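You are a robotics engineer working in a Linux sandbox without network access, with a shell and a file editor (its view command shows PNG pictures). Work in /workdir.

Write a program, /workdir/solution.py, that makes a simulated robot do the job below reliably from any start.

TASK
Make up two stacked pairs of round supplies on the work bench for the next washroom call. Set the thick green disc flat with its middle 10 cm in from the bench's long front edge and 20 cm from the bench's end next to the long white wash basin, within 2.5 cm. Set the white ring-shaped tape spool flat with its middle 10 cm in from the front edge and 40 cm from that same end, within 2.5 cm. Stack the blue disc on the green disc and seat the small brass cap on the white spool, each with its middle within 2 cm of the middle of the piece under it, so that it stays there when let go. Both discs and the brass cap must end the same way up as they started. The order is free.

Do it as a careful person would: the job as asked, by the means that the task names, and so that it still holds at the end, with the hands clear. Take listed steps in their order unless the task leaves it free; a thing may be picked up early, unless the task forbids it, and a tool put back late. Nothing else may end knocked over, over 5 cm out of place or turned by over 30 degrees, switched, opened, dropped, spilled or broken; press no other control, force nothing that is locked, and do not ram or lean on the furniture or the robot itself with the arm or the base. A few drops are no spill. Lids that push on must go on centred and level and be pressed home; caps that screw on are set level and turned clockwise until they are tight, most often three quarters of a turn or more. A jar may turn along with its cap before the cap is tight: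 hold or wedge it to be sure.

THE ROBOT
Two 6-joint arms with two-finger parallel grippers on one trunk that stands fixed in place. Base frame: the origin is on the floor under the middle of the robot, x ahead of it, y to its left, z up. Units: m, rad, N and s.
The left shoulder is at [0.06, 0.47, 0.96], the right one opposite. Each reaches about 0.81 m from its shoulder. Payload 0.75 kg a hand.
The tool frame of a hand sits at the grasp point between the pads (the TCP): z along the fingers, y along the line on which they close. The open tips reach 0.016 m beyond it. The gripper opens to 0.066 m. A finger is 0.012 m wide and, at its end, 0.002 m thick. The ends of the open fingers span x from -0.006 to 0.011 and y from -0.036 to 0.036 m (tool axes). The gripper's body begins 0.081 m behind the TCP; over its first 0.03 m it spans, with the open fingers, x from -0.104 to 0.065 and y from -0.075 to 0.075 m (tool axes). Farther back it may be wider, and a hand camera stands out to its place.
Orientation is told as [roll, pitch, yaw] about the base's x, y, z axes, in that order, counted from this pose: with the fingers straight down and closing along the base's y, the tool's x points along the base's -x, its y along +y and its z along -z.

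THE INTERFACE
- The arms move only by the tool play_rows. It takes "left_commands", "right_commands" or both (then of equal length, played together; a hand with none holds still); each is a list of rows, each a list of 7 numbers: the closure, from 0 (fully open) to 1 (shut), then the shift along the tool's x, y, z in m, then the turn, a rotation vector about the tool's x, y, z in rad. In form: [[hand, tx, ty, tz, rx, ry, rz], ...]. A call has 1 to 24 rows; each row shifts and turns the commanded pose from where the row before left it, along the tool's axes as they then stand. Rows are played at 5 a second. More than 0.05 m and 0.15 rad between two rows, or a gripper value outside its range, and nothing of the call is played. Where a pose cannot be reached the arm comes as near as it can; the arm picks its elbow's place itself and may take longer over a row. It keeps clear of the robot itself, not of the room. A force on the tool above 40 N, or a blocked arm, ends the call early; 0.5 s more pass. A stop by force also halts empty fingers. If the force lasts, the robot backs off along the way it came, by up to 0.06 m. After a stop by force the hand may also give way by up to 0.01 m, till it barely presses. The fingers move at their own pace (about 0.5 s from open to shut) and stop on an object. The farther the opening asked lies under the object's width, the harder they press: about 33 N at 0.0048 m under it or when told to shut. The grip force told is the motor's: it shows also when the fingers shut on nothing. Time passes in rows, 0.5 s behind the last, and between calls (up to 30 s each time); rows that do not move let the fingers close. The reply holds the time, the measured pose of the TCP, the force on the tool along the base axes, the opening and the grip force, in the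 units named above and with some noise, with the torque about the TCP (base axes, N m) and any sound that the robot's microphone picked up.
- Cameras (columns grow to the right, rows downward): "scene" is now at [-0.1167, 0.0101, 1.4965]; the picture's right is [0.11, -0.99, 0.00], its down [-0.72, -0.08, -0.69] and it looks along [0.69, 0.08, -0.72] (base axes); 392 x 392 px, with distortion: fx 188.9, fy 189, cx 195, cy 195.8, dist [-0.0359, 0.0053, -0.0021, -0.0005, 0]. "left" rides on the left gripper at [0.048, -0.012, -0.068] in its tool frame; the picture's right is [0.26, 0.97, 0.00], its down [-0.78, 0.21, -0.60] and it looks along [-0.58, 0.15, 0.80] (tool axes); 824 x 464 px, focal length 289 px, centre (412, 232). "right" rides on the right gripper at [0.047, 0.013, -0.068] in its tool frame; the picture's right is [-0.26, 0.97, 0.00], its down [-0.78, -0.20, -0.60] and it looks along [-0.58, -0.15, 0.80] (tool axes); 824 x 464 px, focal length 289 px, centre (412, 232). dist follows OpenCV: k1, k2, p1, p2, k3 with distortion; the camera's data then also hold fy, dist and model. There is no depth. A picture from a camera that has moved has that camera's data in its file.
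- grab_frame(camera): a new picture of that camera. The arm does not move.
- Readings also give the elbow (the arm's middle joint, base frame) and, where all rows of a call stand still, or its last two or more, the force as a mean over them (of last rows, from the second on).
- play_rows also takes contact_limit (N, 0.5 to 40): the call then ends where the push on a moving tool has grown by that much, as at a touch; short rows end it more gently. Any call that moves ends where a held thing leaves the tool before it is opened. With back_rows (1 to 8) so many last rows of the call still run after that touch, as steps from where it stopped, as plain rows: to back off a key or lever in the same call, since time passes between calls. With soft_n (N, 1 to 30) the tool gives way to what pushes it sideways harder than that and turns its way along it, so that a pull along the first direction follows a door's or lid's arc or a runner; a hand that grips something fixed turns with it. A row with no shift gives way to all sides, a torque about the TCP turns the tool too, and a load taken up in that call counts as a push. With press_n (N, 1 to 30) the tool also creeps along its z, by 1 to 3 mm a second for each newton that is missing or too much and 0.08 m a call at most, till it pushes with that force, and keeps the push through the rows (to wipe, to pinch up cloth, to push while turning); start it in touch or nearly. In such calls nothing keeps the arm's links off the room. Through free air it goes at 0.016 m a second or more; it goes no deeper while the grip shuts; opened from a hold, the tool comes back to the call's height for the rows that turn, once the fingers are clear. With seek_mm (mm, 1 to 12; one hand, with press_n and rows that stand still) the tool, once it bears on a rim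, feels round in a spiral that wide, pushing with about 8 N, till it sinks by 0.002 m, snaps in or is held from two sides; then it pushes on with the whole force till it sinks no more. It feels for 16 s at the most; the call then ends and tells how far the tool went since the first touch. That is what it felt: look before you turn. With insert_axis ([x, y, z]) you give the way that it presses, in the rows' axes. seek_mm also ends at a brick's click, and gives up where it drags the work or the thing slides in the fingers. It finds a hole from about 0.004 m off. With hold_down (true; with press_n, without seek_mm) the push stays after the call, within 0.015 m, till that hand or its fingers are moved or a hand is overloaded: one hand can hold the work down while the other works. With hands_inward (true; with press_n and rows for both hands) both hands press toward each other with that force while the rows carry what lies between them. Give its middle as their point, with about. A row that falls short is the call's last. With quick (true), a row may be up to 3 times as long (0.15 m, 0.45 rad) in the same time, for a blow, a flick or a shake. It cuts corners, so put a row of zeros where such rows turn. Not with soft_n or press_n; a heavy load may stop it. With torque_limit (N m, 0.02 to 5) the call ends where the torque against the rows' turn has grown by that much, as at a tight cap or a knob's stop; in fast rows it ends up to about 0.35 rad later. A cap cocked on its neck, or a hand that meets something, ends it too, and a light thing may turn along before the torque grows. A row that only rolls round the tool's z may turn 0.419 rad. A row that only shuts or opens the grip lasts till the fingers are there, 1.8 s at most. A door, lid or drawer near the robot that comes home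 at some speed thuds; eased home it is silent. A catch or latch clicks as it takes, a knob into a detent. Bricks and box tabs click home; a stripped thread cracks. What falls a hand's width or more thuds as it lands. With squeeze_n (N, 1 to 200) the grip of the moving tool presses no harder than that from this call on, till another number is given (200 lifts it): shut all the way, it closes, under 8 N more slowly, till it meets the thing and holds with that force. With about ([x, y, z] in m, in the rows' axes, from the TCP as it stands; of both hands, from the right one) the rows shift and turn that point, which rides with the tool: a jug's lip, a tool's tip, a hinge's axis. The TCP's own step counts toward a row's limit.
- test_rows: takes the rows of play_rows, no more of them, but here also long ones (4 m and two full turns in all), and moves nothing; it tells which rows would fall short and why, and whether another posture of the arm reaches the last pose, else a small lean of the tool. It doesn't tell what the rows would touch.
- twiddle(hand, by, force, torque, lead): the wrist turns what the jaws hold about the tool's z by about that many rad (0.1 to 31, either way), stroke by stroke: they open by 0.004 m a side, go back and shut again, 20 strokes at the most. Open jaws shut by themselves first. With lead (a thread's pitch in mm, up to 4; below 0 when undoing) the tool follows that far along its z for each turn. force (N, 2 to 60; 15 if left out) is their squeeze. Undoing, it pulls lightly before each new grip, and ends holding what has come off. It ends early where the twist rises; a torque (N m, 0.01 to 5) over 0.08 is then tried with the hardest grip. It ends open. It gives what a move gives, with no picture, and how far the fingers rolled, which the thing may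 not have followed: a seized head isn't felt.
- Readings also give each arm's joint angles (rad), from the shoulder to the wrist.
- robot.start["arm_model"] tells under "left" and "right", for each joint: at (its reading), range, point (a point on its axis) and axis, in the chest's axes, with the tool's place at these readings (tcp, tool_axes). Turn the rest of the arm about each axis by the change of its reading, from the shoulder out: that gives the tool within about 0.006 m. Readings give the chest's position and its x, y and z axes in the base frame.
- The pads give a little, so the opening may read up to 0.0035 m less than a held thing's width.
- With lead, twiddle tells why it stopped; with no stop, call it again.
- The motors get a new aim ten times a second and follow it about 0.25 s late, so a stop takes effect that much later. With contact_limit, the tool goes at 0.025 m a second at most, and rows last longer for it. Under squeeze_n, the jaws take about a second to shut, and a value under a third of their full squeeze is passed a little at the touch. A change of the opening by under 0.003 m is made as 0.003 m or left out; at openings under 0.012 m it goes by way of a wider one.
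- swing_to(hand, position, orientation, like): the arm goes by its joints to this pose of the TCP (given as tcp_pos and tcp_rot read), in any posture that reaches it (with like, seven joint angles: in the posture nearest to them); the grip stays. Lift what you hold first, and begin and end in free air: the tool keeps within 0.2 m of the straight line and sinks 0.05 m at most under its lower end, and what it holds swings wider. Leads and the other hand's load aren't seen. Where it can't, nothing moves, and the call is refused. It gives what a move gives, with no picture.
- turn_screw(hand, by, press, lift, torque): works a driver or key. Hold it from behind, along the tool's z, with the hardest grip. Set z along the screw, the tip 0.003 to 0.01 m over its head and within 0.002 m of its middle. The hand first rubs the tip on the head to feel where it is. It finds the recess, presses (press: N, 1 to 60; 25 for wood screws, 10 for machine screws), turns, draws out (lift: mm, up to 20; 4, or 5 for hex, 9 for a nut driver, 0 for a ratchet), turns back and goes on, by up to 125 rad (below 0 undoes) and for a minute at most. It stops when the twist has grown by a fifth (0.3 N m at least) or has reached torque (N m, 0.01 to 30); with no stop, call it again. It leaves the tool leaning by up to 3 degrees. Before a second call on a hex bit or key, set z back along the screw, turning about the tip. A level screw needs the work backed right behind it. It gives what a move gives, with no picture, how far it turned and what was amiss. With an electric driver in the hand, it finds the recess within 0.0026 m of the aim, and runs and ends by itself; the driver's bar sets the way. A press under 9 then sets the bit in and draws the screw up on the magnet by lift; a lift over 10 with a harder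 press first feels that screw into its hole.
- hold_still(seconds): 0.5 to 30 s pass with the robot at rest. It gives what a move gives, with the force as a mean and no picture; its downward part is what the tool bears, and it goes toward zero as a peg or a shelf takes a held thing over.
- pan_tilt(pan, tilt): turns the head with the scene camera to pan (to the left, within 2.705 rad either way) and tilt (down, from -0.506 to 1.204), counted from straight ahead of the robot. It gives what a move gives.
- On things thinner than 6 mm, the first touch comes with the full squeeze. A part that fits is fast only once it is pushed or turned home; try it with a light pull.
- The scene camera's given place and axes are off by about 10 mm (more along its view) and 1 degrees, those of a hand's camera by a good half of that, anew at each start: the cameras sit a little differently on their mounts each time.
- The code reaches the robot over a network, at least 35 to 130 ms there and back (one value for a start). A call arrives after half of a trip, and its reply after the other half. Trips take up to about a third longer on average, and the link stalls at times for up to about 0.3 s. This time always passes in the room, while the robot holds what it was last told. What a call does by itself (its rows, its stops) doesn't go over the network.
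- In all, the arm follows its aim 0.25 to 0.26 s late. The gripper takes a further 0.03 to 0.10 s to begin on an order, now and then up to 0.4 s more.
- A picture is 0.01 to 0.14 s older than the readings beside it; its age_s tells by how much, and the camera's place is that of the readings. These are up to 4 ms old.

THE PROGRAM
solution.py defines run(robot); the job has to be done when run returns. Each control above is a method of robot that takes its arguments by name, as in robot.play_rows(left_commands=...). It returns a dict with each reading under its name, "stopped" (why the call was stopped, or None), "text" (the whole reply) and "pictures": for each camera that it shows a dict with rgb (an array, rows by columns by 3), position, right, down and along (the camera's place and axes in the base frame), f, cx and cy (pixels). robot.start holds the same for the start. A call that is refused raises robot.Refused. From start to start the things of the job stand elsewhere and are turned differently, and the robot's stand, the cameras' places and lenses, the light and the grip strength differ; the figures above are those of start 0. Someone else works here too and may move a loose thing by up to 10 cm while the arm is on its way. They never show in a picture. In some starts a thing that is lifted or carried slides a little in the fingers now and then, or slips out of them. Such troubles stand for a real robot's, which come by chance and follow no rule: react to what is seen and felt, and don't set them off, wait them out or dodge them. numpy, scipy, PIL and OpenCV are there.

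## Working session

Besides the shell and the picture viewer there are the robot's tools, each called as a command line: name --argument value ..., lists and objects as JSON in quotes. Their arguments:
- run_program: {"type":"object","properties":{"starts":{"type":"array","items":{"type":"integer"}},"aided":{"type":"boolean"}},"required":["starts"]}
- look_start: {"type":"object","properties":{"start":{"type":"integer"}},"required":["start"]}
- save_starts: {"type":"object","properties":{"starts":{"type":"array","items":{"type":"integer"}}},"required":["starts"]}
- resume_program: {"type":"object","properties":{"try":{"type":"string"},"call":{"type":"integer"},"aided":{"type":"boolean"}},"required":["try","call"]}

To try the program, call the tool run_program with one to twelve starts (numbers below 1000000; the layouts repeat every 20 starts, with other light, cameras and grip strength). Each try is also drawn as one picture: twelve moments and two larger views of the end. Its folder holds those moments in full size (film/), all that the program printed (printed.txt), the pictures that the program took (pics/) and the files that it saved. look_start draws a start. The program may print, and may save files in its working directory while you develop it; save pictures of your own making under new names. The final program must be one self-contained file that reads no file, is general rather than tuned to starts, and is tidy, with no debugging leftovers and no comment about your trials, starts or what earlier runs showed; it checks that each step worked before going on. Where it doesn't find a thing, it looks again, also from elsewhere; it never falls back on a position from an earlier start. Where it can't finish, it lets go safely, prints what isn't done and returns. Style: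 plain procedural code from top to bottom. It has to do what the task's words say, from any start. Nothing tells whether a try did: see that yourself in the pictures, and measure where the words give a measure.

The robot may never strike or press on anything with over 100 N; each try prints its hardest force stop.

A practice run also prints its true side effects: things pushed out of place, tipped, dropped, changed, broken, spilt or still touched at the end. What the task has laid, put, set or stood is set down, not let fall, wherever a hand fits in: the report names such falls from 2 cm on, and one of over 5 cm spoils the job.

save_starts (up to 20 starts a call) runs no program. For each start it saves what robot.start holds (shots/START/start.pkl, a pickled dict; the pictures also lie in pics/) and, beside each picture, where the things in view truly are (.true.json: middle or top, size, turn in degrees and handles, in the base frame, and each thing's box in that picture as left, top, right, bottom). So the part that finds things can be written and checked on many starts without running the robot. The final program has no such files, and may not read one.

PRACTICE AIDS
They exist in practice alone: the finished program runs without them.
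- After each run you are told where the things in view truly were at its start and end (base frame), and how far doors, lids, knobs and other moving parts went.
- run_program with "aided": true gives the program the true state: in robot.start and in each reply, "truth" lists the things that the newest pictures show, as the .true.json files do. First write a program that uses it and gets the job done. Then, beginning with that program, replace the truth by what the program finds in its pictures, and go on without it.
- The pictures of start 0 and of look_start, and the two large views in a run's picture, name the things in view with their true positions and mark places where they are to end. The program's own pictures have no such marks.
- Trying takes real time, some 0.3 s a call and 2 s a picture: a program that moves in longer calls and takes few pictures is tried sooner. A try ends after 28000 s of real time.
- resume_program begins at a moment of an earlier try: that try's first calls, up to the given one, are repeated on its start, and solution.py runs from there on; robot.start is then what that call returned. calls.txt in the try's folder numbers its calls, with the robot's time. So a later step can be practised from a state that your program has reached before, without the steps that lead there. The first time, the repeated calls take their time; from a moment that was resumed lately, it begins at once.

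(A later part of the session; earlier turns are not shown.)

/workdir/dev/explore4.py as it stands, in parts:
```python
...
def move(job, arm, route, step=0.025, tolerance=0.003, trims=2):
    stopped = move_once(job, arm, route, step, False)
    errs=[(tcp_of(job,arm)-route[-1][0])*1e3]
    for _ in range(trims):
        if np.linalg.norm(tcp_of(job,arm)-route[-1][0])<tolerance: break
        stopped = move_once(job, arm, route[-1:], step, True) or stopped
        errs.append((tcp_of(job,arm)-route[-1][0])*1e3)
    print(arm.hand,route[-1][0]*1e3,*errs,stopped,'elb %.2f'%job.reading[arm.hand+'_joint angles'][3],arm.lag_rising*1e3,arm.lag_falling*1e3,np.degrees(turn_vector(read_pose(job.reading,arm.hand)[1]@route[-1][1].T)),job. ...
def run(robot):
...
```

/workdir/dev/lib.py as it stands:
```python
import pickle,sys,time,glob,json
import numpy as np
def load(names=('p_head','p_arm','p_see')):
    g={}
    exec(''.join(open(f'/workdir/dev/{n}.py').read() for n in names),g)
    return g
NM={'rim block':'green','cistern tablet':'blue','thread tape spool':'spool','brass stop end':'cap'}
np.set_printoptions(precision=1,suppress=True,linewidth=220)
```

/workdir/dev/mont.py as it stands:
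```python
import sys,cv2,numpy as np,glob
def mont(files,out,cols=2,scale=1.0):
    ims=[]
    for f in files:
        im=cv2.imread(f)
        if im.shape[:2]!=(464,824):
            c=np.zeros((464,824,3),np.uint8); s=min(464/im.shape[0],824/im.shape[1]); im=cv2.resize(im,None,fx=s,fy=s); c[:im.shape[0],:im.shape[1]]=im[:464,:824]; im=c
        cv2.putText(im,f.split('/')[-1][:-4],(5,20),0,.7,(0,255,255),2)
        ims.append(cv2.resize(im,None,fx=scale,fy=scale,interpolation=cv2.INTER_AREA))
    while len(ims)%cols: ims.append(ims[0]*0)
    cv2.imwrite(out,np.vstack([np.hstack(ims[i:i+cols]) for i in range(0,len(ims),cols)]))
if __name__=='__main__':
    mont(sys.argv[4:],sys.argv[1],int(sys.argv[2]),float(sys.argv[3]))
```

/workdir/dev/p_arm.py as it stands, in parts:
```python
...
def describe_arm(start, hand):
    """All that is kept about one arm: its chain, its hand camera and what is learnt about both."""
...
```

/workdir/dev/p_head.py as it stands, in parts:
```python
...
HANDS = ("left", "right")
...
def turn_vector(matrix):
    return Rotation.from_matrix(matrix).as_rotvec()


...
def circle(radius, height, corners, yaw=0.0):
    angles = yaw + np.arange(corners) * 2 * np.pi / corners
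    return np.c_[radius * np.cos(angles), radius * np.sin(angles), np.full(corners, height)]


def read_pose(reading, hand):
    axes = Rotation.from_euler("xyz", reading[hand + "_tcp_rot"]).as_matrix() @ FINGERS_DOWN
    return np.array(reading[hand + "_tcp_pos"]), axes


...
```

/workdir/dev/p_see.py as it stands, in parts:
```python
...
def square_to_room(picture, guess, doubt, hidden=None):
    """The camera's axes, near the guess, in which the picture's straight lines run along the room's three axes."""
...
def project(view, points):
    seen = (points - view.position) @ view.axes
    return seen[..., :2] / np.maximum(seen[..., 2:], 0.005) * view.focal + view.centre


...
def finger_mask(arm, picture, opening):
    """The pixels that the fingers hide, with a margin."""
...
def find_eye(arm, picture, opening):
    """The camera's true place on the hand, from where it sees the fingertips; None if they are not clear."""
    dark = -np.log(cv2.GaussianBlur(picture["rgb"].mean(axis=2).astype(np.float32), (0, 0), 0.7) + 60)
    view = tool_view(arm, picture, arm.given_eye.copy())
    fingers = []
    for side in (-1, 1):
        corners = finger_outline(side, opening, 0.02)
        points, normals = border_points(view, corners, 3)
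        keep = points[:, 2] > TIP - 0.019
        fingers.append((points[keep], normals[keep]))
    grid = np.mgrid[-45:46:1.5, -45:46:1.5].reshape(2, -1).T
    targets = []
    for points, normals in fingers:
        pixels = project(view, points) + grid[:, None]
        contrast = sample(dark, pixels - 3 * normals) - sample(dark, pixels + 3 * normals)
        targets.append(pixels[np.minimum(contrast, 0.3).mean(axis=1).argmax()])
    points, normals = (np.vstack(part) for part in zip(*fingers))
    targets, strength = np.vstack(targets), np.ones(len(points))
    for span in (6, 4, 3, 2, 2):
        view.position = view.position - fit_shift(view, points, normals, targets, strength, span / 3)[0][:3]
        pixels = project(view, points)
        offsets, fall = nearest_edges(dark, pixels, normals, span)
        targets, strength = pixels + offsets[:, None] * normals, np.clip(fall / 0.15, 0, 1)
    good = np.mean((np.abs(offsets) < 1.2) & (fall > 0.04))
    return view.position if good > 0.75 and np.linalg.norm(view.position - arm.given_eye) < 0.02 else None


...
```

run_program --starts '[1,2]' --aided true

```text
start 1: the program ran to its end; ended at 53 s after 38 calls; force stops 0; side effects: none; picture: runs/006_start1/film.png
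truly, at the start (base frame, m): rim block middle [0.635, -0.219, 0.871], turned 86.0 degrees; thread tape spool middle [0.578, 0.376, 0.867], turned -173.0 degrees; cistern tablet middle [0.603, -0.042, 0.869], turned -118.0 degrees; brass stop end middle [0.603, 0.239, 0.869], turned 93.0 degrees
truly, at the end (base frame, m): rim block middle [0.676, -0.142, 0.871], turned 86.0 degrees; thread tape spool middle [0.578, 0.376, 0.867], turned -173.0 degrees; cistern tablet middle [0.603, -0.042, 0.869], turned -118.0 degrees; brass stop end middle [0.603, 0.239, 0.869], turned 93.0 degrees
truly, parts that move: floor cleaner trigger turns from 0 (shut) to 20 (open) degrees: -0 at the start, -0 to -0 on the way, -0 at the end; kitchen scale tare button slides from 0 (shut) to 2 (open) mm: -0 at the start, -0 to -0 on the way, -0 at the end; glass cleaner trigger turns from 0 (shut) to 20 (open) degrees: -0 at the start, -0 to -0 on the way, -0 at the end; scrubber brush turns from 0 (shut) to 360 (open) degrees: 0 at the start, 0 to 0 on the way, 0 at the end
] [ 2.5 38.1 15.4  2.9  5.1  3.1] [ 0.2 -0.5 -0.1] 11.3
right [ 613.3 -228.5  952.8] [-0.2  1.4 -2.6] None elb 0.98 [-3.8  8.1 -5.4 -3.6  0.5 -1.4] [ 4.2 39.6 11.5  2.4  6.1  4.1] [-0.2  0.3  0.1] 14.1
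right [ 631.6 -220.5  912.8] [ 0.6 -1.1 -1.2] None elb 0.91 [-3.8 11.9 -7.3 -4.7  2.2 -1.4] [ 4.2 40.9  5.9  2.  11.4  4.1] [-0.3  0.2  0.1] 16.2
right [ 631.6 -220.5  962.8] [ -1.   -0.  -10.5] None elb 0.79 [-3.8 11.9 -3.6 -4.7 -5.4 -2.9] [ 4.2 40.9 16.9  2.   8.8  3.6] [-0.1  0.8  0.1] 17.9
right [582.3 -58.3 950.7] [-1.   1.8 -2.9] None elb 1.00 [-1.4 13.8 -3.6 -5.5 -6.9 -2.9] [ 5.  41.5 16.9 -0.6  4.2  3.6] [ 0. -0. -0.] 20.4
right [598.  -45.9 910.7] [1.5 0.6 5.4] [ 0.6 -0.8 -2. ] None elb 0.91 [-1.4 11.6 -8.  -6.4 -5.9  3.2] [ 5.  40.8 11.7 -3.   7.3  5.6] [ 0.1  0.1 -0.4] 23.5
right [598.  -45.9 960.7] [ -1.6  -0.4 -10.4] None elb 0.80 [-1.4 13.  -5.1 -6.4 -9.6  3. ] [ 5.  45.1 20.4 -3.   6.1  5.1] [-0.4  0.8  0. ] 25.3
right [ 360. -380. 1120.] [-6.6  0.3  5.6] None elb 1.78 [-0.   9.  -5.1 -6.2 -4.4  4.6] [ 9.3 33.1 20.4 -3.   7.8 10. ] [ 0.4 -0.6 -0. ] 30.1
left [ 400.  240. 1120.] [-0.7  0.4  4.4] None elb 1.61 [-4.1  4.3 -8.2 -1.1 -0.8 -5.9] [ 2.6 44.1 14.5  4.8  5.7  0.7] [-0.5 -0.5 -0.3] 32.3
left [ 420.  100. 1100.] [-2.1 -0.7  0.3] None elb 1.18 [-1.7  0.5 -6.3 -1.2 -4.6 -2.1] [ 3.4 42.8 20.   4.4  4.4  2. ] [-0.3 -0.1 -0. ] 34.6
left [ 440.  280. 1030.] [-0.4  2.4  2.4] None elb 1.67 [-2.4 -1.2 -4.3 -2.1 -4.5 -3.1] [ 1.1 37.7 20.7  4.1  4.6 -1.1] [ 0.  -0.3 -0.1] 37.4
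left [581.4 248.2 955.8] [-0.6  1.  -0.9] None elb 1.20 [-2.8 -1.1 -4.  -1.3 -2.6 -3.9] [ 0.1 37.7 21.7  4.4  5.2 -1.9] [ 0.1  0.3 -0.1] 39.9
left [599.9 240.3 915.8] [ 2.3  0.2 -0.3] None elb 1.14 [-2.8  3.2 -6.2 -1.3 -2.1 -4.7] [ 0.1 39.2 15.   4.4  6.5 -2.2] [ 0.1 -0.1 -0. ] 42.0
left [599.9 240.3 965.8] [-0.2  0.6 -4.3] None elb 1.04 [-3.4  3.9 -4.9 -1.3 -5.4 -6. ] [-0.1 41.5 18.9  4.4  5.4 -2.6] [ 0.1  0.3 -0. ] 43.8
left [555.  380.2 950.3] [-3.2 -2.  -0.3] None elb 1.57 [-2.3  2.6  1.5 -2.  -5.5 -3.9] [ 3.3 37.4 21.1  4.1  4.9  3.8] [-0.1  0.2  0.2] 46.0
left [574.6 376.6 910.3] [1.2 1.7 0.9] None elb 1.53 [-2.3  1.4  1.9 -3.3 -6.9 -3.9] [ 3.3 37.  22.1  3.7  0.9  3.8] [ 0.  -0.4  0.1] 48.1
left [574.6 376.6 960.3] [-1.1 -0.9  0.3] None elb 1.45 [-2.3  0.9  2.5 -3.3 -6.4 -3.9] [ 3.3 35.3 24.   3.7  1.1  3.8] [-0.1  0.1 -0.4] 49.6
left [ 360.  380. 1120.] [-1.4 -0.3  4.5] None elb 1.78 [ 2.7 -1.4  2.5 -5.3 -7.   3.5] [ 4.9 28.7 24.  -2.2  0.9  6.3] [ 0.  -0.9  0.3] 52.9

start 2: the program ran to its end; ended at 52 s after 38 calls; force stops 0; side effects: none; picture: runs/006_start2/film.png
truly, at the start (base frame, m): rim block middle [0.653, -0.339, 0.871], turned -1.0 degrees; thread tape spool middle [0.581, 0.205, 0.867], turned 88.0 degrees; cistern tablet middle [0.53, -0.207, 0.869], turned 130.0 degrees; brass stop end middle [0.552, 0.092, 0.869], turned 133.0 degrees
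truly, at the end (base frame, m): rim block middle [0.653, -0.339, 0.871], turned -1.0 degrees; thread tape spool middle [0.581, 0.205, 0.867], turned 88.0 degrees; cistern tablet middle [0.53, -0.207, 0.869], turned 130.0 degrees; brass stop end middle [0.552, 0.092, 0.869], turned 133.0 degrees
truly, parts that move: floor cleaner trigger turns from 0 (shut) to 20 (open) degrees: -0 at the start, -0 to -0 on the way, -0 at the end; kitchen scale tare button slides from 0 (shut) to 2 (open) mm: -0 at the start, -0 to -0 on the way, -0 at the end; glass cleaner trigger turns from 0 (shut) to 20 (open) degrees: -0 at the start, -0 to -0 on the way, -0 at the end
] [ 5.2 38.2 16.4  0.9  4.7  4.1] [ 0.  -0.1  0. ] 11.1
right [ 630.1 -344.1  952.8] [ 2.7  0.2 -4.5] None elb 1.08 [-0.5  7.1 -5.  -5.8 -1.1 -0. ] [ 5.6 41.  10.7  0.   4.   7. ] [-0.2  0.  -0.2] 13.9
right [ 649.7 -339.7  912.8] [-0.6 -1.4 -1.2] None elb 1.03 [-0.5  6.8 -4.2 -5.8 -1.2 -0. ] [ 5.6 40.9 13.2  0.   3.7  7. ] [ 0.1  0.2 -0.1] 15.8
right [ 649.7 -339.7  962.8] [ 1.   0.4 -5.7] None elb 0.90 [-0.5  9.4 -5.3 -5.5 -1.4 -0. ] [ 5.6 48.6  9.9  1.   3.6  7. ] [0.  0.4 0. ] 17.5
right [ 509.6 -218.4  951.8] [-0.4 -2.9  0.3] None elb 1.51 [-4.2  8.   0.8 -4.6 -2.4 -1.7] [ 4.4 44.5 12.   3.9  0.5  6.5] [ 0.2  0.  -0.3] 20.2
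right [ 527.  -208.7  911.8] [-2.   0.2  1.1] None elb 1.48 [-4.2  4.7  1.8 -4.6 -1.8 -2.6] [ 4.4 43.4 14.9  3.9  2.2  6.2] [-0.2  0.1  0.2] 22.2
right [ 527.  -208.7  961.8] [-0.9 -1.3 -0.7] None elb 1.38 [-4.2  4.   3.2 -4.6 -2.9 -2.6] [ 4.4 41.4 19.2  3.9  1.8  6.2] [-0.2  0.1 -0.2] 23.8
right [ 360. -380. 1120.] [-2.8 -0.4  8.1] None elb 1.77 [-4.9  0.5  3.2 -4.6  0.4 -3.6] [ 2.4 30.9 19.2  3.9  2.9  3.2] [ 0.7 -1.   0.1] 27.3
left [ 400.  240. 1120.] [-2.4 -0.2  4.3] None elb 1.61 [-0.7  4.2 -8.4 -1.8  0.7  0.9] [ 3.8 44.1 13.9  2.6 10.   3. ] [-0.5 -0.3  0.1] 29.4
left [ 420.  100. 1100.] [0.2 2.2 0. ] None elb 1.19 [-2.8 -3.4 -4.4 -1.8 -9.8  2.6] [ 3.1 41.5 25.9  2.7  6.5  4.6] [-0.4 -0.3  0. ] 31.7
left [ 440.  280. 1030.] [-0.3 -1.1 -0.7] None elb 1.67 [ -2.1  -3.8  -1.1  -3.4 -11.5   3.5] [ 5.2 40.5 27.   2.1  1.5  7.5] [-0.1 -0.3  0. ] 34.4
left [533.4 106.3 955.8] [ 1.1  0.  -0.7] None elb 0.97 [-3.1  2.3 -4.5 -2.4 -3.1  2.6] [ 4.9 42.5 16.7  2.5  4.3  4.6] [ 0.2  0.3 -0.2] 37.3
left [549.3  94.1 915.8] [-1.1 -0.9 -1.6] None elb 0.92 [-3.1  4.6 -5.  -2.4 -2.3  0.1] [ 4.9 43.3 15.1  2.5  6.6  3.7] [ 0.3  0.2 -0.4] 39.4
left [549.3  94.1 965.8] [-0.2 -0.6 -5.9] None elb 0.77 [-3.1  4.6 -4.2 -2.4 -5.1  0.1] [ 4.9 43.3 17.4  2.5  5.7  3.7] [0.2 0.4 0. ] 41.1
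left [560.1 215.6 950.3] [-2.5  0.4 -4.6] None elb 1.26 [-2.6  4.5  4.5 -2.4 -6.3  1.3] [ 6.5 43.  20.3  2.5  2.1  7.3] [0.3 0.4 0.1] 43.3
left [578.  206.6 910.3] [3.  1.8 1.6] [ 0.3  0.  -0.8] None elb 1.19 [-2.6  7.1  1.4 -3.8 -5.5  3.1] [ 6.5 43.9 12.5  2.   5.8  7.9] [0.2 0.4 0.1] 46.4
left [578.  206.6 960.3] [-1.9 -0.7 -3.9] None elb 1.10 [-2.7  7.4  3.2 -3.8 -7.6  3.1] [ 6.5 44.7 17.9  2.   5.1  7.9] [-0.1  0.5 -0.5] 48.0
left [ 360.  380. 1120.] [-0.4  3.1  6.8] None elb 1.77 [-6.   5.1 -2.5  3.5 -5.3 -0.9] [-3.5 37.9 16.   5.5  5.8  1.1] [-0.5 -0.9 -0.3] 51.7
```

```bash
cd /workdir; sed -i "s/^    print(arm.hand,route/    if 0: print(arm.hand,route/" dev/explore4.py; cat dev/p_head.py dev/p_arm.py dev/explore4.py > solution.py
```

```text
(no output)
```

run_program --starts '[3,4,5,6,8,9,11,16]' --aided true

```text
start 3: the program ran to its end; ended at 43 s after 32 calls; force stops 0; side effects: none; picture: runs/007_start3/film.png
truly, at the start (base frame, m): rim block middle [0.645, -0.182, 0.871], turned 100.0 degrees; thread tape spool middle [0.553, 0.407, 0.867], turned 73.0 degrees; cistern tablet middle [0.6, 0.073, 0.869], turned 162.0 degrees; brass stop end middle [0.549, 0.272, 0.869], turned -47.0 degrees
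truly, at the end (base frame, m): rim block middle [0.645, -0.182, 0.871], turned 100.0 degrees; work bench top [0.877, 0.55, 0.86], turned -90.0 degrees; thread tape spool middle [0.553, 0.407, 0.867], turned 73.0 degrees; cistern tablet middle [0.6, 0.073, 0.869], turned 162.0 degrees; brass stop end middle [0.592, 0.213, 0.869], turned -42.0 degrees
truly, parts that move: floor cleaner trigger turns from 0 (shut) to 20 (open) degrees: -0 at the start, -0 to -0 on the way, -0 at the end; kitchen scale tare button slides from 0 (shut) to 2 (open) mm: -0 at the start, -0 to -0 on the way, -0 at the end; glass cleaner trigger turns from 0 (shut) to 20 (open) degrees: -0 at the start, -0 to -0 on the way, -0 at the end; scrubber brush turns from 0 (shut) to 360 (open) degrees: 0 at the start, 0 to 0 on the way, 0 at the end

start 4: the program ran to its end; ended at 44 s after 32 calls; force stops 0; side effects: none; picture: runs/007_start4/film.png
truly, at the start (base frame, m): rim block middle [0.53, -0.173, 0.871], turned -141.0 degrees; thread tape spool middle [0.563, 0.418, 0.867], turned 44.0 degrees; cistern tablet middle [0.617, 0.024, 0.869], turned -22.0 degrees; brass stop end middle [0.583, 0.311, 0.869], turned 19.0 degrees; hygiene swab middle [0.76, -0.143, 0.865], turned 180.0 degrees
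truly, at the end (base frame, m): rim block middle [0.53, -0.173, 0.871], turned -141.0 degrees; work bench top [0.877, 0.55, 0.86], turned -90.0 degrees; thread tape spool middle [0.563, 0.418, 0.867], turned 44.0 degrees; cistern tablet middle [0.617, 0.024, 0.869], turned -22.0 degrees; brass stop end middle [0.583, 0.311, 0.869], turned 19.0 degrees
truly, parts that move: floor cleaner trigger turns from 0 (shut) to 20 (open) degrees: -0 at the start, -0 to -0 on the way, -0 at the end; kitchen scale tare button slides from 0 (shut) to 2 (open) mm: -0 at the start, -0 to -0 on the way, -0 at the end; scrubber brush turns from 0 (shut) to 360 (open) degrees: 0 at the start, 0 to 0 on the way, 0 at the end

start 5: the program ran to its end; ended at 54 s after 39 calls; force stops 0; side effects: none; picture: runs/007_start5/film.png
truly, at the start (base frame, m): rim block middle [0.687, -0.15, 0.871], turned 150.0 degrees; work bench top [0.877, 0.5, 0.86], turned -90.0 degrees; thread tape spool middle [0.584, 0.247, 0.867], turned 134.0 degrees; cistern tablet middle [0.53, 0.001, 0.869], turned 7.0 degrees; brass stop end middle [0.565, 0.164, 0.869], turned 52.0 degrees
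truly, at the end (base frame, m): rim block middle [0.687, -0.15, 0.871], turned 150.0 degrees; thread tape spool middle [0.584, 0.247, 0.867], turned 134.0 degrees; cistern tablet middle [0.53, 0.001, 0.869], turned 7.0 degrees; brass stop end middle [0.565, 0.164, 0.869], turned 52.0 degrees
truly, parts that move: floor cleaner trigger turns from 0 (shut) to 20 (open) degrees: -0 at the start, -0 to -0 on the way, -0 at the end; kitchen scale tare button slides from 0 (shut) to 2 (open) mm: -0 at the start, -0 to -0 on the way, -0 at the end; glass cleaner trigger turns from 0 (shut) to 20 (open) degrees: -0 at the start, -0 to -0 on the way, -0 at the end; sprayer relief button slides from 0 (shut) to 4 (open) mm: -0 at the start, -0 to -0 on the way, -0 at the end

start 6: the program ran to its end; ended at 45 s after 32 calls; force stops 0; side effects: none; picture: runs/007_start6/film.png
truly, at the start (base frame, m): rim block middle [0.651, -0.147, 0.871], turned 32.0 degrees; thread tape spool middle [0.572, 0.341, 0.867], turned 94.0 degrees; cistern tablet middle [0.535, 0.161, 0.869], turned -39.0 degrees; brass stop end middle [0.55, 0.276, 0.869], turned -30.0 degrees
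truly, at the end (base frame, m): rim block middle [0.651, -0.147, 0.871], turned 32.0 degrees; thread tape spool middle [0.572, 0.341, 0.867], turned 94.0 degrees; cistern tablet middle [0.535, 0.161, 0.869], turned -39.0 degrees; brass stop end middle [0.55, 0.276, 0.869], turned -30.0 degrees
truly, parts that move: floor cleaner trigger turns from 0 (shut) to 20 (open) degrees: -0 at the start, -0 to -0 on the way, -0 at the end; kitchen scale tare button slides from 0 (shut) to 2 (open) mm: -0 at the start, -0 to -0 on the way, -0 at the end; glass cleaner trigger turns from 0 (shut) to 20 (open) degrees: -0 at the start, -0 to -0 on the way, -0 at the end; sprayer relief button slides from 0 (shut) to 4 (open) mm: -0 at the start, -0 to -0 on the way, -0 at the end

start 8: the program ran to its end; ended at 47 s after 34 calls; force stops 0; side effects: none; picture: runs/007_start8/film.png
truly, at the start (base frame, m): rim block middle [0.646, -0.194, 0.871], turned 2.0 degrees; thread tape spool middle [0.583, 0.262, 0.867], turned 116.0 degrees; cistern tablet middle [0.66, -0.005, 0.869], turned 18.0 degrees; brass stop end middle [0.568, 0.144, 0.869], turned 99.0 degrees
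truly, at the end (base frame, m): rim block middle [0.646, -0.194, 0.871], turned 2.0 degrees; thread tape spool middle [0.583, 0.262, 0.867], turned 116.0 degrees; cistern tablet middle [0.66, -0.005, 0.869], turned 18.0 degrees; brass stop end middle [0.568, 0.144, 0.869], turned 99.0 degrees
truly, parts that move: floor cleaner trigger turns from 0 (shut) to 20 (open) degrees: -0 at the start, -0 to -0 on the way, -0 at the end; kitchen scale tare button slides from 0 (shut) to 2 (open) mm: -0 at the start, -0 to -0 on the way, -0 at the end; glass cleaner trigger turns from 0 (shut) to 20 (open) degrees: -0 at the start, -0 to -0 on the way, -0 at the end

start 9: the program ran to its end; ended at 43 s after 32 calls; force stops 0; side effects: none; picture: runs/007_start9/film.png
truly, at the start (base frame, m): rim block middle [0.602, -0.168, 0.871], turned 151.0 degrees; thread tape spool middle [0.562, 0.294, 0.867], turned 74.0 degrees; cistern tablet middle [0.664, 0.03, 0.869], turned 115.0 degrees; brass stop end middle [0.56, 0.229, 0.869], turned -51.0 degrees
truly, at the end (base frame, m): rim block middle [0.602, -0.168, 0.871], turned 151.0 degrees; thread tape spool middle [0.562, 0.294, 0.867], turned 74.0 degrees; cistern tablet middle [0.664, 0.03, 0.869], turned 115.0 degrees; brass stop end middle [0.534, 0.178, 0.869], turned -57.0 degrees
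truly, parts that move: floor cleaner trigger turns from 0 (shut) to 20 (open) degrees: -0 at the start, -0 to -0 on the way, -0 at the end; kitchen scale tare button slides from 0 (shut) to 2 (open) mm: -0 at the start, -0 to -0 on the way, -0 at the end

start 11: the program ran to its end; ended at 44 s after 32 calls; force stops 0; side effects: none; picture: runs/007_start11/film.png
truly, at the start (base frame, m): rim block middle [0.536, -0.174, 0.871], turned 99.0 degrees; thread tape spool middle [0.577, 0.373, 0.867], turned -62.0 degrees; cistern tablet middle [0.678, 0.056, 0.869], turned -30.0 degrees; brass stop end middle [0.57, 0.28, 0.869], turned -168.0 degrees
truly, at the end (base frame, m): rim block middle [0.536, -0.174, 0.871], turned 99.0 degrees; work bench top [0.877, 0.55, 0.86], turned -90.0 degrees; thread tape spool middle [0.577, 0.373, 0.867], turned -62.0 degrees; cistern tablet middle [0.678, 0.056, 0.869], turned -30.0 degrees; brass stop end middle [0.57, 0.28, 0.869], turned -168.0 degrees
truly, parts that move: floor cleaner trigger turns from 0 (shut) to 20 (open) degrees: -0 at the start, -0 to -0 on the way, -0 at the end; kitchen scale tare button slides from 0 (shut) to 2 (open) mm: -0 at the start, -0 to -0 on the way, -0 at the end; scrubber on-off key slides from 0 (shut) to 4 (open) mm: -0 at the start, -0 to -0 on the way, -0 at the end

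start 16: the program ran to its end; ended at 51 s after 37 calls; force stops 0; side effects: none; picture: runs/007_start16/film.png
truly, at the start (base frame, m): rim block middle [0.559, -0.25, 0.871], turned 174.0 degrees; thread tape spool middle [0.552, 0.2, 0.867], turned -98.0 degrees; cistern tablet middle [0.531, -0.028, 0.869], turned -109.0 degrees; brass stop end middle [0.556, 0.146, 0.869], turned -52.0 degrees
truly, at the end (base frame, m): rim block middle [0.559, -0.25, 0.871], turned 174.0 degrees; thread tape spool middle [0.552, 0.2, 0.867], turned -98.0 degrees; cistern tablet middle [0.531, -0.028, 0.869], turned -109.0 degrees; brass stop end middle [0.556, 0.146, 0.869], turned -52.0 degrees
truly, parts that move: floor cleaner trigger turns from 0 (shut) to 20 (open) degrees: -0 at the start, -0 to -0 on the way, -0 at the end; kitchen scale tare button slides from 0 (shut) to 2 (open) mm: -0 at the start, -0 to -0 on the way, -0 at the end; glass cleaner trigger turns from 0 (shut) to 20 (open) degrees: -0 at the start, -0 to -0 on the way, -0 at the end
```

```bash
cd /workdir; ls runs/007_start3/pics/*.png | head -30; P=runs/007_start3/pics; python3 dev/mont.py pics/a.png 2 0.8 $(ls $P/*.png | grep -v 000_ | grep -v scene | head -8)
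```

```text
runs/007_start3/pics/000_left.png
runs/007_start3/pics/000_right.png
runs/007_start3/pics/000_scene.png
runs/007_start3/pics/003_scene.png
runs/007_start3/pics/005_right.png
runs/007_start3/pics/007_right.png
runs/007_start3/pics/010_right.png
runs/007_start3/pics/012_right.png
runs/007_start3/pics/015_right.png
runs/007_start3/pics/020_left.png
runs/007_start3/pics/022_left.png
runs/007_start3/pics/025_left.png
runs/007_start3/pics/027_left.png
runs/007_start3/pics/029_left.png
runs/007_start3/pics/033_left.png
runs/007_start3/pics/035_left.png
```

View /workdir/pics/a.png

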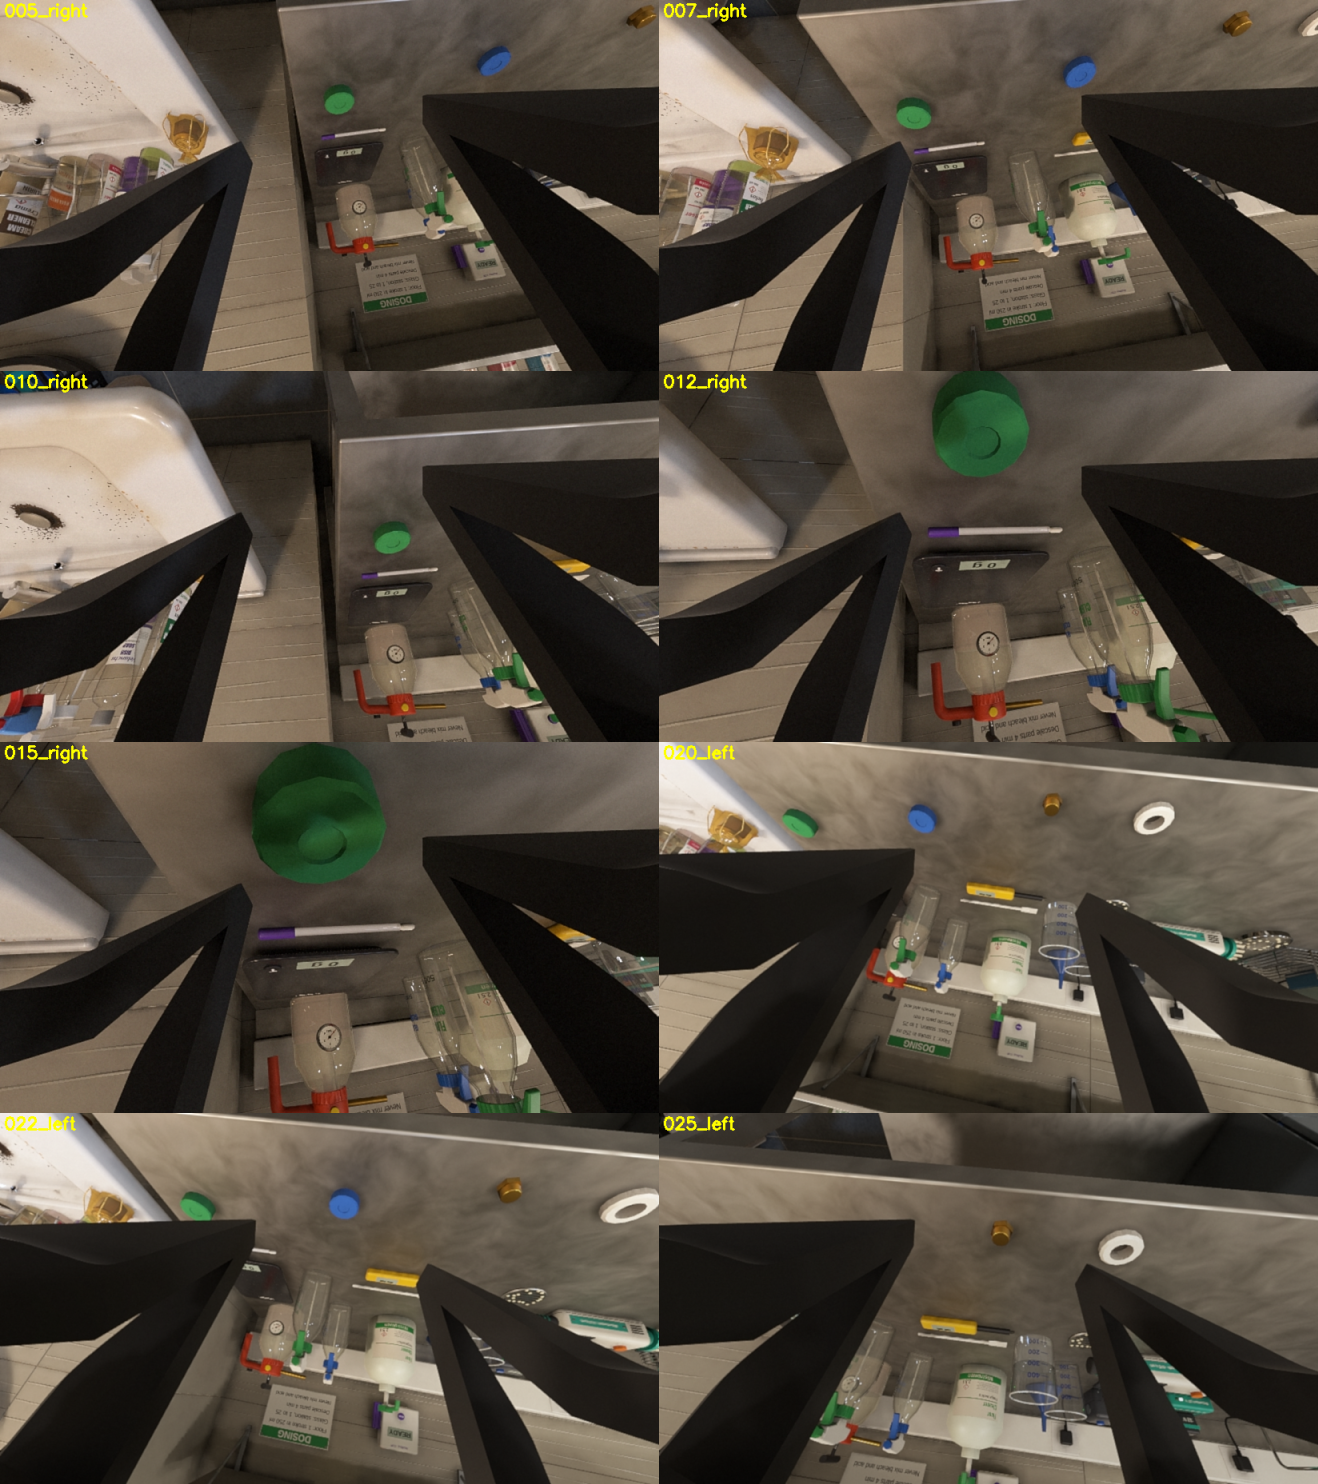

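```bash
cd /workdir; cat > dev/an10.py <<'E'
import sys; sys.path.insert(0,'dev')
from lib import *
globals().update(load())
D=[]
for d in sorted(glob.glob('runs/00[67]_*')):
    start,LOG=pickle.load(open(d+'/log.pkl','rb'))
    arms={h:describe_arm(start,h) for h in HANDS}
    print(d)
    for h in HANDS:
        a=arms[h];es=[]
        for L in LOG:
            if L['h']!=h: continue
            e=find_eye(a,L['p'],L['r'][h+'_opening']); es.append(e)
        print('  ',h,*[None if e is None else (e-a.given_eye)*1e3 for e in es])
        good=[e for e in es if e is not None]
        if good: a.eye=np.median(good,0);a.eye_known=True
        tw=[]
        for L in LOG:
            if L['h']!=h: continue
            p=L['p'];pos,ax=read_pose(L['r'],h)
            hid=finger_mask(a,p,L['r'][h+'_opening'])
            R=square_to_room(p,ax@a.mount,.06,hid)
            twist=R@(ax@a.mount).T
            tw.append(np.degrees(turn_vector(twist)))
            T={NM[t['name']]:(np.r_[t['centre'][:2],.86],np.radians(t['yaw'])) for t in L['truth'] if t['name'] in NM}
            D.append(dict(run=d,h=h,tag=L['tag'],p=p,R=R,C=pos+twist@ax@a.eye,hid=hid.astype(np.uint8),T=T,tcp=pos,axes=twist@ax))
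        print('    tw',*tw)
pickle.dump(D,open('dev/v1.pkl','wb'))
E
python3 dev/an10.py
```

```text
runs/006_start1
   left None None None None None None None
    tw [ 0.6 -2.1 -4.5] [ 0.5 -1.4 -4.7] [-0.1 -1.8 -4.5] [ 0.8 -1.4 -2.6] [ 0.1 -1.5 -4.5] [ 1.1 -2.4 -3.5] [ 0.5 -0.   0.8]
   right [-1.4 -8.8  6.2] None [-1.4 -8.7  6.3] [-1.3 -8.8  6.1] [-1.3 -8.7  6.1] [-1.4 -8.8  6.3] [-1.4 -8.8  6.3]
    tw [ 1.3 -0.6 -0.7] [ 1.5 -0.4 -0.7] [ 0.9 -0.3 -0.9] [ 0.9 -1.1 -0.8] [ 0.9 -1.  -0.9] [ 1.4 -0.5 -0.8] [ 1.4 -0.4 -0.7]
runs/006_start2
   left [-5.1  0.8 11.4] [-5.   0.8 11.4] [-5.   0.8 11.5] [-5.1  0.8 11.5] [-5.1  0.8 11.6] [-5.1  0.8 11.5] [-5.   0.8 11.5]
    tw [ 2.1 -1.6  0.5] [ 1.7 -1.7  0.6] [ 2.8 -0.8 -0.1] [ 2.9 -1.1  0.3] [ 2.7 -1.2 -0.1] [ 3.4 -0.3  1.3] [ 2.9 -0.5  0.1]
   right [-16.6  -0.1   7.4] None [-16.6  -0.1   7.5] [-16.6  -0.1   7.5] None [-16.6  -0.2   7.6] [-16.6  -0.2   7.5]
    tw [-1.4 -1.3  1.4] [-1.2 -1.6  1.3] [-1.4 -1.2  1.8] [-1.6 -0.4  2.1] [-1.6 -0.2  1.9] [-1.4 -0.7  2. ] [-1.2 -0.5  2.1]
runs/007_start11
   left [-10.2   4.6   7. ] [-10.2   4.7   7.1] [-10.2   4.7   7.1] [-10.3   4.7   7.1] [-10.2   4.7   7.1] [-10.2   4.7   7.1] [-10.2   4.7   7. ]
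    tw [0.4 1.1 2.1] [0.8 0.9 2.3] [0.6 1.3 2. ] [-0.2  0.7 -0.3] [-0.2  0.   0.4] [-0.2 -0.2  0.2] [-0.1  1.3  1.7]
   right [-7.4 -2.4 -2. ] [-7.4 -2.5 -1.9] [-7.4 -2.4 -1.9] [-7.4 -2.5 -1.9] [-7.4 -2.5 -1.9]
    tw [ 3.7  2.6 -1.3] [ 3.1  2.7 -1.3] [ 3.7  1.7 -2.3] [ 3.9  1.4 -2.7] [ 3.9  1.5 -3. ]
runs/007_start16
   left [-5.   2.1 -4.6] [-5.   2.1 -4.5] [-5.1  2.1 -4.6] [-5.1  2.1 -4.4] [-5.1  2.1 -4.4] [-5.1  2.1 -4.4] [-5.1  2.1 -4.5]
    tw [ 0.7 -1.8 -0.4] [ 0.3 -1.8 -0.5] [ 1.  -2.1 -0.6] [ 0.7 -2.4 -0.7] [ 0.8 -2.3 -0.7] [ 0.7 -2.2 -0.9] [ 0.9 -2.3 -0.9]
   right [-5.6 -4.3  1.5] None [-5.6 -4.3  1.5] [-5.6 -4.3  1.6] [-5.6 -4.3  1.6] [-5.6 -4.3  1.6] [-5.6 -4.3  1.6]
    tw [-0.3  0.5  2.4] [-0.5  0.2  2.4] [0.3 0.4 2.3] [0.3 0.6 2.3] [0.2 0.5 2.2] [-0.1  0.3  2.3] [-0.1  0.4  2.3]
runs/007_start3
   left [-11.2  -1.9   4.3] [-11.2  -1.8   4.4] [-11.2  -1.8   4.4] [-11.2  -1.8   4.4] [-11.2  -1.8   4.4] [-11.2  -1.8   4.4] [-11.2  -1.8   4.3]
    tw [-2.7  0.1  1.5] [-2.8  0.5  1.4] [-2.2 -0.4  2.1] [-2.3  0.1  2.3] [-2.3 -0.9  2.2] [-2.   0.   2.5] [-1.8 -0.   1.7]
   right [-14.5  -4.7   5.1] [-14.5  -4.7   5.1] [-14.5  -4.7   5.4] [-14.5  -4.8   5. ] [-14.5  -4.8   5. ]
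    tw [ 0.9 -0.  -1.8] [ 1.  -0.7 -1.7] [ 0.3 -1.4 -2.1] [ 0.7 -0.8 -2. ] [ 0.7 -1.  -1.8]
runs/007_start4
   left [-1.6 -3.1  3.1] [-1.6 -3.1  2.9] [-1.6 -3.1  3.1] [-1.6 -3.   3.1] [-1.6 -3.   3.1] [-1.6 -3.1  3.2] [-1.6 -3.1  3.1]
    tw [-2.7  0.6  0.5] [-2.5  1.1  0.3] [-2.8 -0.2  1.2] [-2.9 -0.2  1.2] [-2.8  0.4  0.2] [-2.4 -0.6  2. ] [-2.4 -1.1  2.4]
   right [ 0.2 -7.2 -8.6] [ 0.1 -7.1 -8.2] [ 0.3 -7.2 -8.6] [ 0.2 -7.2 -8.6] [ 0.2 -7.2 -8.6]
    tw [-3.2  0.3 -1.6] [-3.2 -0.8 -2.1] [-3.8  1.  -1. ] [-3.4  0.6 -0.6] [-3.4  0.6 -0.4]
runs/007_start5
   left [-1.9 -1.6  3.9] [-1.8 -1.7  3.8] [-1.8 -1.6  3.8] [-1.9 -1.6  3.9] [-1.9 -1.6  3.9] [-1.9 -1.6  3.9] [-1.9 -1.6  3.9]
    tw [-2.9 -0.7  3.6] [-2.9 -0.5  3.4] [-2.  -1.   4.3] [-2.2 -0.6  4.3] [-2.8 -1.6 -1.3] [-2.8 -2.1  1.8] [-2.4 -2.2  1.9]
   right [-7.5  0.1  4.3] None None [-7.5  0.1  3.9] None None None
    tw [ 2.2  3.4 -1.7] [ 1.6  3.5 -1.8] [ 2.7  2.1 -2.2] [ 3.   2.8 -2.1] [ 3.1  2.7 -2.8] [ 2.   3.9 -2.1] [ 2.   3.6 -2.2]
runs/007_start6
   left [ 1.1 -1.6 -3.3] [ 1.  -1.6 -3.1] [ 1.1 -1.6 -3.2] [ 1.  -1.6 -3.2] [ 1.  -1.6 -3.1] [ 1.1 -1.6 -3.2] [ 1.1 -1.6 -3.2]
    tw [ 4.1  1.2 -3.8] [ 4.3  1.1 -3.6] [ 2.8  1.8 -4.6] [ 2.6  1.4 -4.9] [ 2.4  1.7 -4.9] [ 2.5 -1.  -4.7] [ 2.6 -0.  -4.3]
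   right None None None None None
    tw [ 0.8 -0.   0.9] [ 1.  -1.5  0.9] [ 0.3 -1.   0.5] [ 0.4 -1.9  0.3] [ 0.1 -1.3  0.6]
runs/007_start8
   left [-2.6 -1.6 -1.3] [-2.6 -1.6 -1.3] [-2.6 -1.6 -1.3] [-2.6 -1.6 -1.2] [-2.6 -1.6 -1.1] [-2.6 -1.6 -1.2] [-2.6 -1.6 -1.3]
    tw [ 1.6  0.5 -2.1] [ 1.9  0.9 -2. ] [ 1.1  0.9 -2.2] [ 1.3  0.6 -2.4] [ 1.   0.3 -2.2] [ 0.9 -0.6 -2.2] [1.2 0.3 0. ]
   right [-5.1 -2.3  5.3] None [-5.1 -2.3  5.3] None [-5.  -2.4  5.3]
    tw [-0.2 -1.  -0. ] [-0.  -0.7 -0.1] [-0.4 -0.9  0. ] [-0.2 -0.9 -0. ] [-0.3 -0.5 -0.8]
runs/007_start9
   left [-2.5 -2.5  0.1] [-2.5 -2.5  0.2] [-2.5 -2.5  0.2] [-2.5 -2.5  0.3] [-2.5 -2.5  0.2] [-2.5 -2.5  0.2] [-2.5 -2.5  0.2]
    tw [ 2.7 -0.5 -2.5] [ 2.6 -0.6 -2.7] [ 2.1  0.3 -3.1] [ 1.9  0.3 -3.3] [ 2.1 -1.1 -3.1] [ 1.7 -0.1 -3.5] [ 1.8  0.9 -4.3]
   right [-0.9  2.1 -7. ] [-0.8  2.1 -7. ] [-0.9  2.1 -6.8] [-0.8  2.1 -7. ] [-0.8  2.1 -6.9]
    tw [-0.5  1.9 -1.1] [-0.6  0.2 -1.2] [-0.6  0.5 -1. ] [-0.5  0.9 -0.8] [-0.4  0.7 -0.8]
```

```bash
cd /workdir; cat > dev/an11.py <<'E'
import sys; sys.path.insert(0,'dev')
from lib import *
src=''.join(open(f'dev/{n}.py').read() for n in('p_head','p_arm','p_see')).replace("    return view.position if good > 0.75","    DBG.append((good,view,points,offsets,fall))\n    return view.position if good > 0.75")
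DBG=[];exec(src)
ims=[]
for d,h,k in [('006_start1','left',0),('007_start6','right',0),('007_start5','right',2),('006_start1','left',3)]:
    start,LOG=pickle.load(open('runs/'+d+'/log.pkl','rb'))
    a=describe_arm(start,h);L=[L for L in LOG if L['h']==h][k]
    find_eye(a,L['p'],.0659);good,view,points,off,fall=DBG[-1]
    print(good,(view.position-a.given_eye)*1e3,off,fall*100)
    im=L['p']['rgb'][:,:,::-1].copy()
    for p in project(view,points): cv2.circle(im,tuple(np.round(p).astype(int)),1,(0,0,255),-1)
    ims.append(im)
cv2.imwrite('pics/a.png',np.vstack([np.hstack(ims[:2]),np.hstack(ims[2:])]))
E
python3 dev/an11.py
```

```text
0.6818181818181818 [ 3.7 10.8 -3.8] [-0.7 -0.6 -0.3 -0.4 -0.5 -0.2 -0.2 -0.1 -0.1  0.1  0.1 -0.   0.3  0.   0.2  0.2  0.2  0.3  0.5  2.5  2.5  2.5  2.5  2.5  2.5  2.5  2.5  2.5  2.5  2.4  2.5  2.5  2.5  2.5  2.5  2.5  2.5  2.5  2.5  2.5  2.5 -0.2  2.5
 -1.8  0.3  0.1 -0.2  0.  -0.  -0.3  0.  -0.  -0.5  0.2  2.5 -0.4 -0.4  1.   0.6  0.3  0.1  0.3  0.5 -0.1 -0.5 -0.2 -0.4 -0.5 -0.6 -1.5 -1.4 -0.6 -0.5 -0.2 -0.4 -0.5 -0.5 -0.5 -0.2 -0.3 -0.3 -0.3 -0.1 -0.   0.1  0.
  0.3  0.1] [52.5 50.8 43.9 48.1 49.5 43.5 19.1 19.3 18.3 15.9 17.  17.1 15.  15.1 13.  14.2 14.7 13.9 10.5 14.1 24.2 28.6 30.4 33.3 36.6 37.7 33.9 31.5 36.6 38.1 30.9 29.3 28.2 21.2 23.2 19.6 13.7 11.5  8.2  3.8  5.1  1.2  2.2
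  0.6 22.5 34.  39.1 38.  44.1 46.9 36.  39.3 55.9 62.4 43.  63.7 38.  33.5 40.3 41.  35.9 38.5 33.4 28.5 34.2 47.2 42.  52.6 55.4 35.8 58.1 59.6 61.9 58.9 44.4 45.4 41.  54.4 58.8 58.1 58.3 58.  61.  55.6 46.  37.5
 42.7 52.4]
0.6888888888888889 [-11.6  -3.7  13.3] [ 0.3  0.3  0.2  0.3  0.3  0.4  0.4  0.3  0.   0.  -0.   0.1  0.1  0.2 -0.2 -0.1 -0.  -0.6 -0.5 -0.7 -0.5 -0.6 -0.4 -0.5 -0.5 -0.3 -2.5 -2.  -2.  -2.5 -2.5 -2.2 -2.5 -1.1  0.6  2.2 -1.9 -2.2 -2.3 -2.1 -2.1 -2.2 -2.3
 -2.3 -2.5 -1.1 -1.  -0.7 -0.6 -0.6 -0.4 -0.2 -0.  -0.1  0.1  0.1  0.2  0.4  0.5  0.1  0.7  0.7  0.6  0.6  1.5  1.6  1.5  1.6  1.6  1.5  1.5  1.4  1.4 -0.3 -0.   0.1  0.1  0.2  0.4  0.5  0.6  0.6  0.6  0.8  0.9  1.
  1.1  1.1  1.3  1.5] [44.3 43.3 44.9 45.2 47.1 45.2 46.8 44.7 43.7 45.  47.7 45.9 42.7 37.9 38.7 44.  43.9 42.2 42.  42.7 41.3 39.8 38.6 39.4 36.2 34.5  8.4 36.3 40.7 52.7 60.7 64.2 57.  49.8 38.1 36.8 23.3 27.5 31.2 36.4 32.  29.6 28.
 29.2 30.4 61.3 61.8 58.1 39.1 36.6 37.7 18.5 21.9 26.4 26.6 24.8 22.2 21.4 21.6 45.9 28.4 22.4 25.4 26.3 31.4 28.6 27.2 24.2 27.  31.1 31.8 28.2 28.4 26.4 26.  27.6 27.3 28.9 30.3 29.9 29.9 30.8 29.1 30.6 34.3 35.2
 31.8 29.  30.6 32.9]
0.7692307692307693 [-7.6  0.1  4.5] [ 0.1  0.3  0.3  0.3  0.1  0.1  0.2  0.3 -0.1 -0.   0.1  0.3 -0.   0.   0.  -0.3 -0.  -0.6 -0.4 -0.4 -0.2 -0.4 -0.5 -0.3 -0.6 -0.6 -2.  -2.  -1.5 -1.4 -1.7 -1.6 -1.7 -1.9 -1.7 -2.  -1.9 -2.  -2.  -2.2 -2.5 -2.5 -2.5
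 -2.5 -2.5 -2.5 -0.4 -0.4 -0.2 -0.2 -0.3 -0.2 -0.1 -0.1  0.  -0.1  0.1 -0.   0.2  0.1  0.3  0.2  0.2  0.3  0.1  1.   0.8  0.6  0.9  1.   0.9  0.7  0.7  1.   0.   0.2  0.4  0.5  0.6  0.8  1.   1.   0.7  0.7  0.9  1.
  1.1  1.3  0.8  1.   1.1] [49.2 46.9 32.8 32.6 34.6 36.1 31.8 30.3 30.6 37.1 30.9 27.5 27.9 28.  26.4 26.6 26.  20.5 23.4 23.2 22.7 22.7 22.6 22.3 23.  24.5  5.9 23.7 28.6 27.3 27.6 29.7 29.6 27.9 28.9 27.4 25.8 26.8 31.2 47.9 48.8 51.9 55.
 57.8 55.8 54.6 31.7 31.6 26.9 27.6 27.5 26.2 26.6 30.1 26.  23.3 23.2 22.4 20.6 20.2 19.7 21.1 21.8 25.6 28.2 33.  31.3 33.5 28.9 32.4 34.7 34.7 32.  33.2 34.2 40.1 40.2 43.5 44.7 38.7 38.9 37.5 35.2 35.6 36.3 37.6
 32.5 29.3 30.5 36.5 39.1]
0.6931818181818182 [ 3.7 10.8 -3.6] [-0.4 -0.4 -0.2 -0.3 -0.3 -0.  -0.3 -0.  -0.2 -0.  -0.  -0.   0.1  0.   0.1  0.2  0.1  0.2  0.7  2.5  2.5  2.5  2.5  2.5  2.5  2.5  2.5  2.5  2.5  2.3  2.5  2.5  2.5  2.5  2.5  2.5  2.5  2.5  2.5  2.5  2.5 -2.   2.5
 -2.5  0.2  0.  -0.1 -0.1  0.3  0.5 -0.1  0.  -0.1 -0.1  0.  -0.  -0.2  0.  -0.  -0.3 -0.   0.3  0.1 -0.  -0.1 -0.1 -0.3 -0.4 -0.4 -1.5 -1.5 -0.6 -0.4 -0.3 -0.4 -0.3 -0.2 -0.3 -0.1 -0.3 -0.2 -0.2 -0.1 -0.1  0.  -0.
 -0.   0.2] [39.5 42.3 46.5 48.8 46.2 47.3 45.2 45.1 44.3 45.5 47.1 46.8 47.5 49.7 50.3 51.9 52.9 49.1 45.3 43.2 39.7 37.4 37.2 38.3 37.4 36.6 31.4 31.5 38.8 46.8 39.4 34.8 34.1 25.8 26.  22.1 17.  15.5 12.5  7.6  8.2  1.7  3.
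  0.4 41.4 51.6 50.8 46.8 32.7 23.6 27.2 39.1 41.4 42.2 46.4 46.2 44.9 45.6 46.9 47.  45.3 43.3 43.2 45.3 45.7 46.2 44.8 46.  45.8 26.2 42.3 45.5 43.3 43.  45.9 44.5 44.9 43.7 44.4 46.2 47.1 45.9 46.  43.5 44.2 46.5
 43.7 42.7]
```

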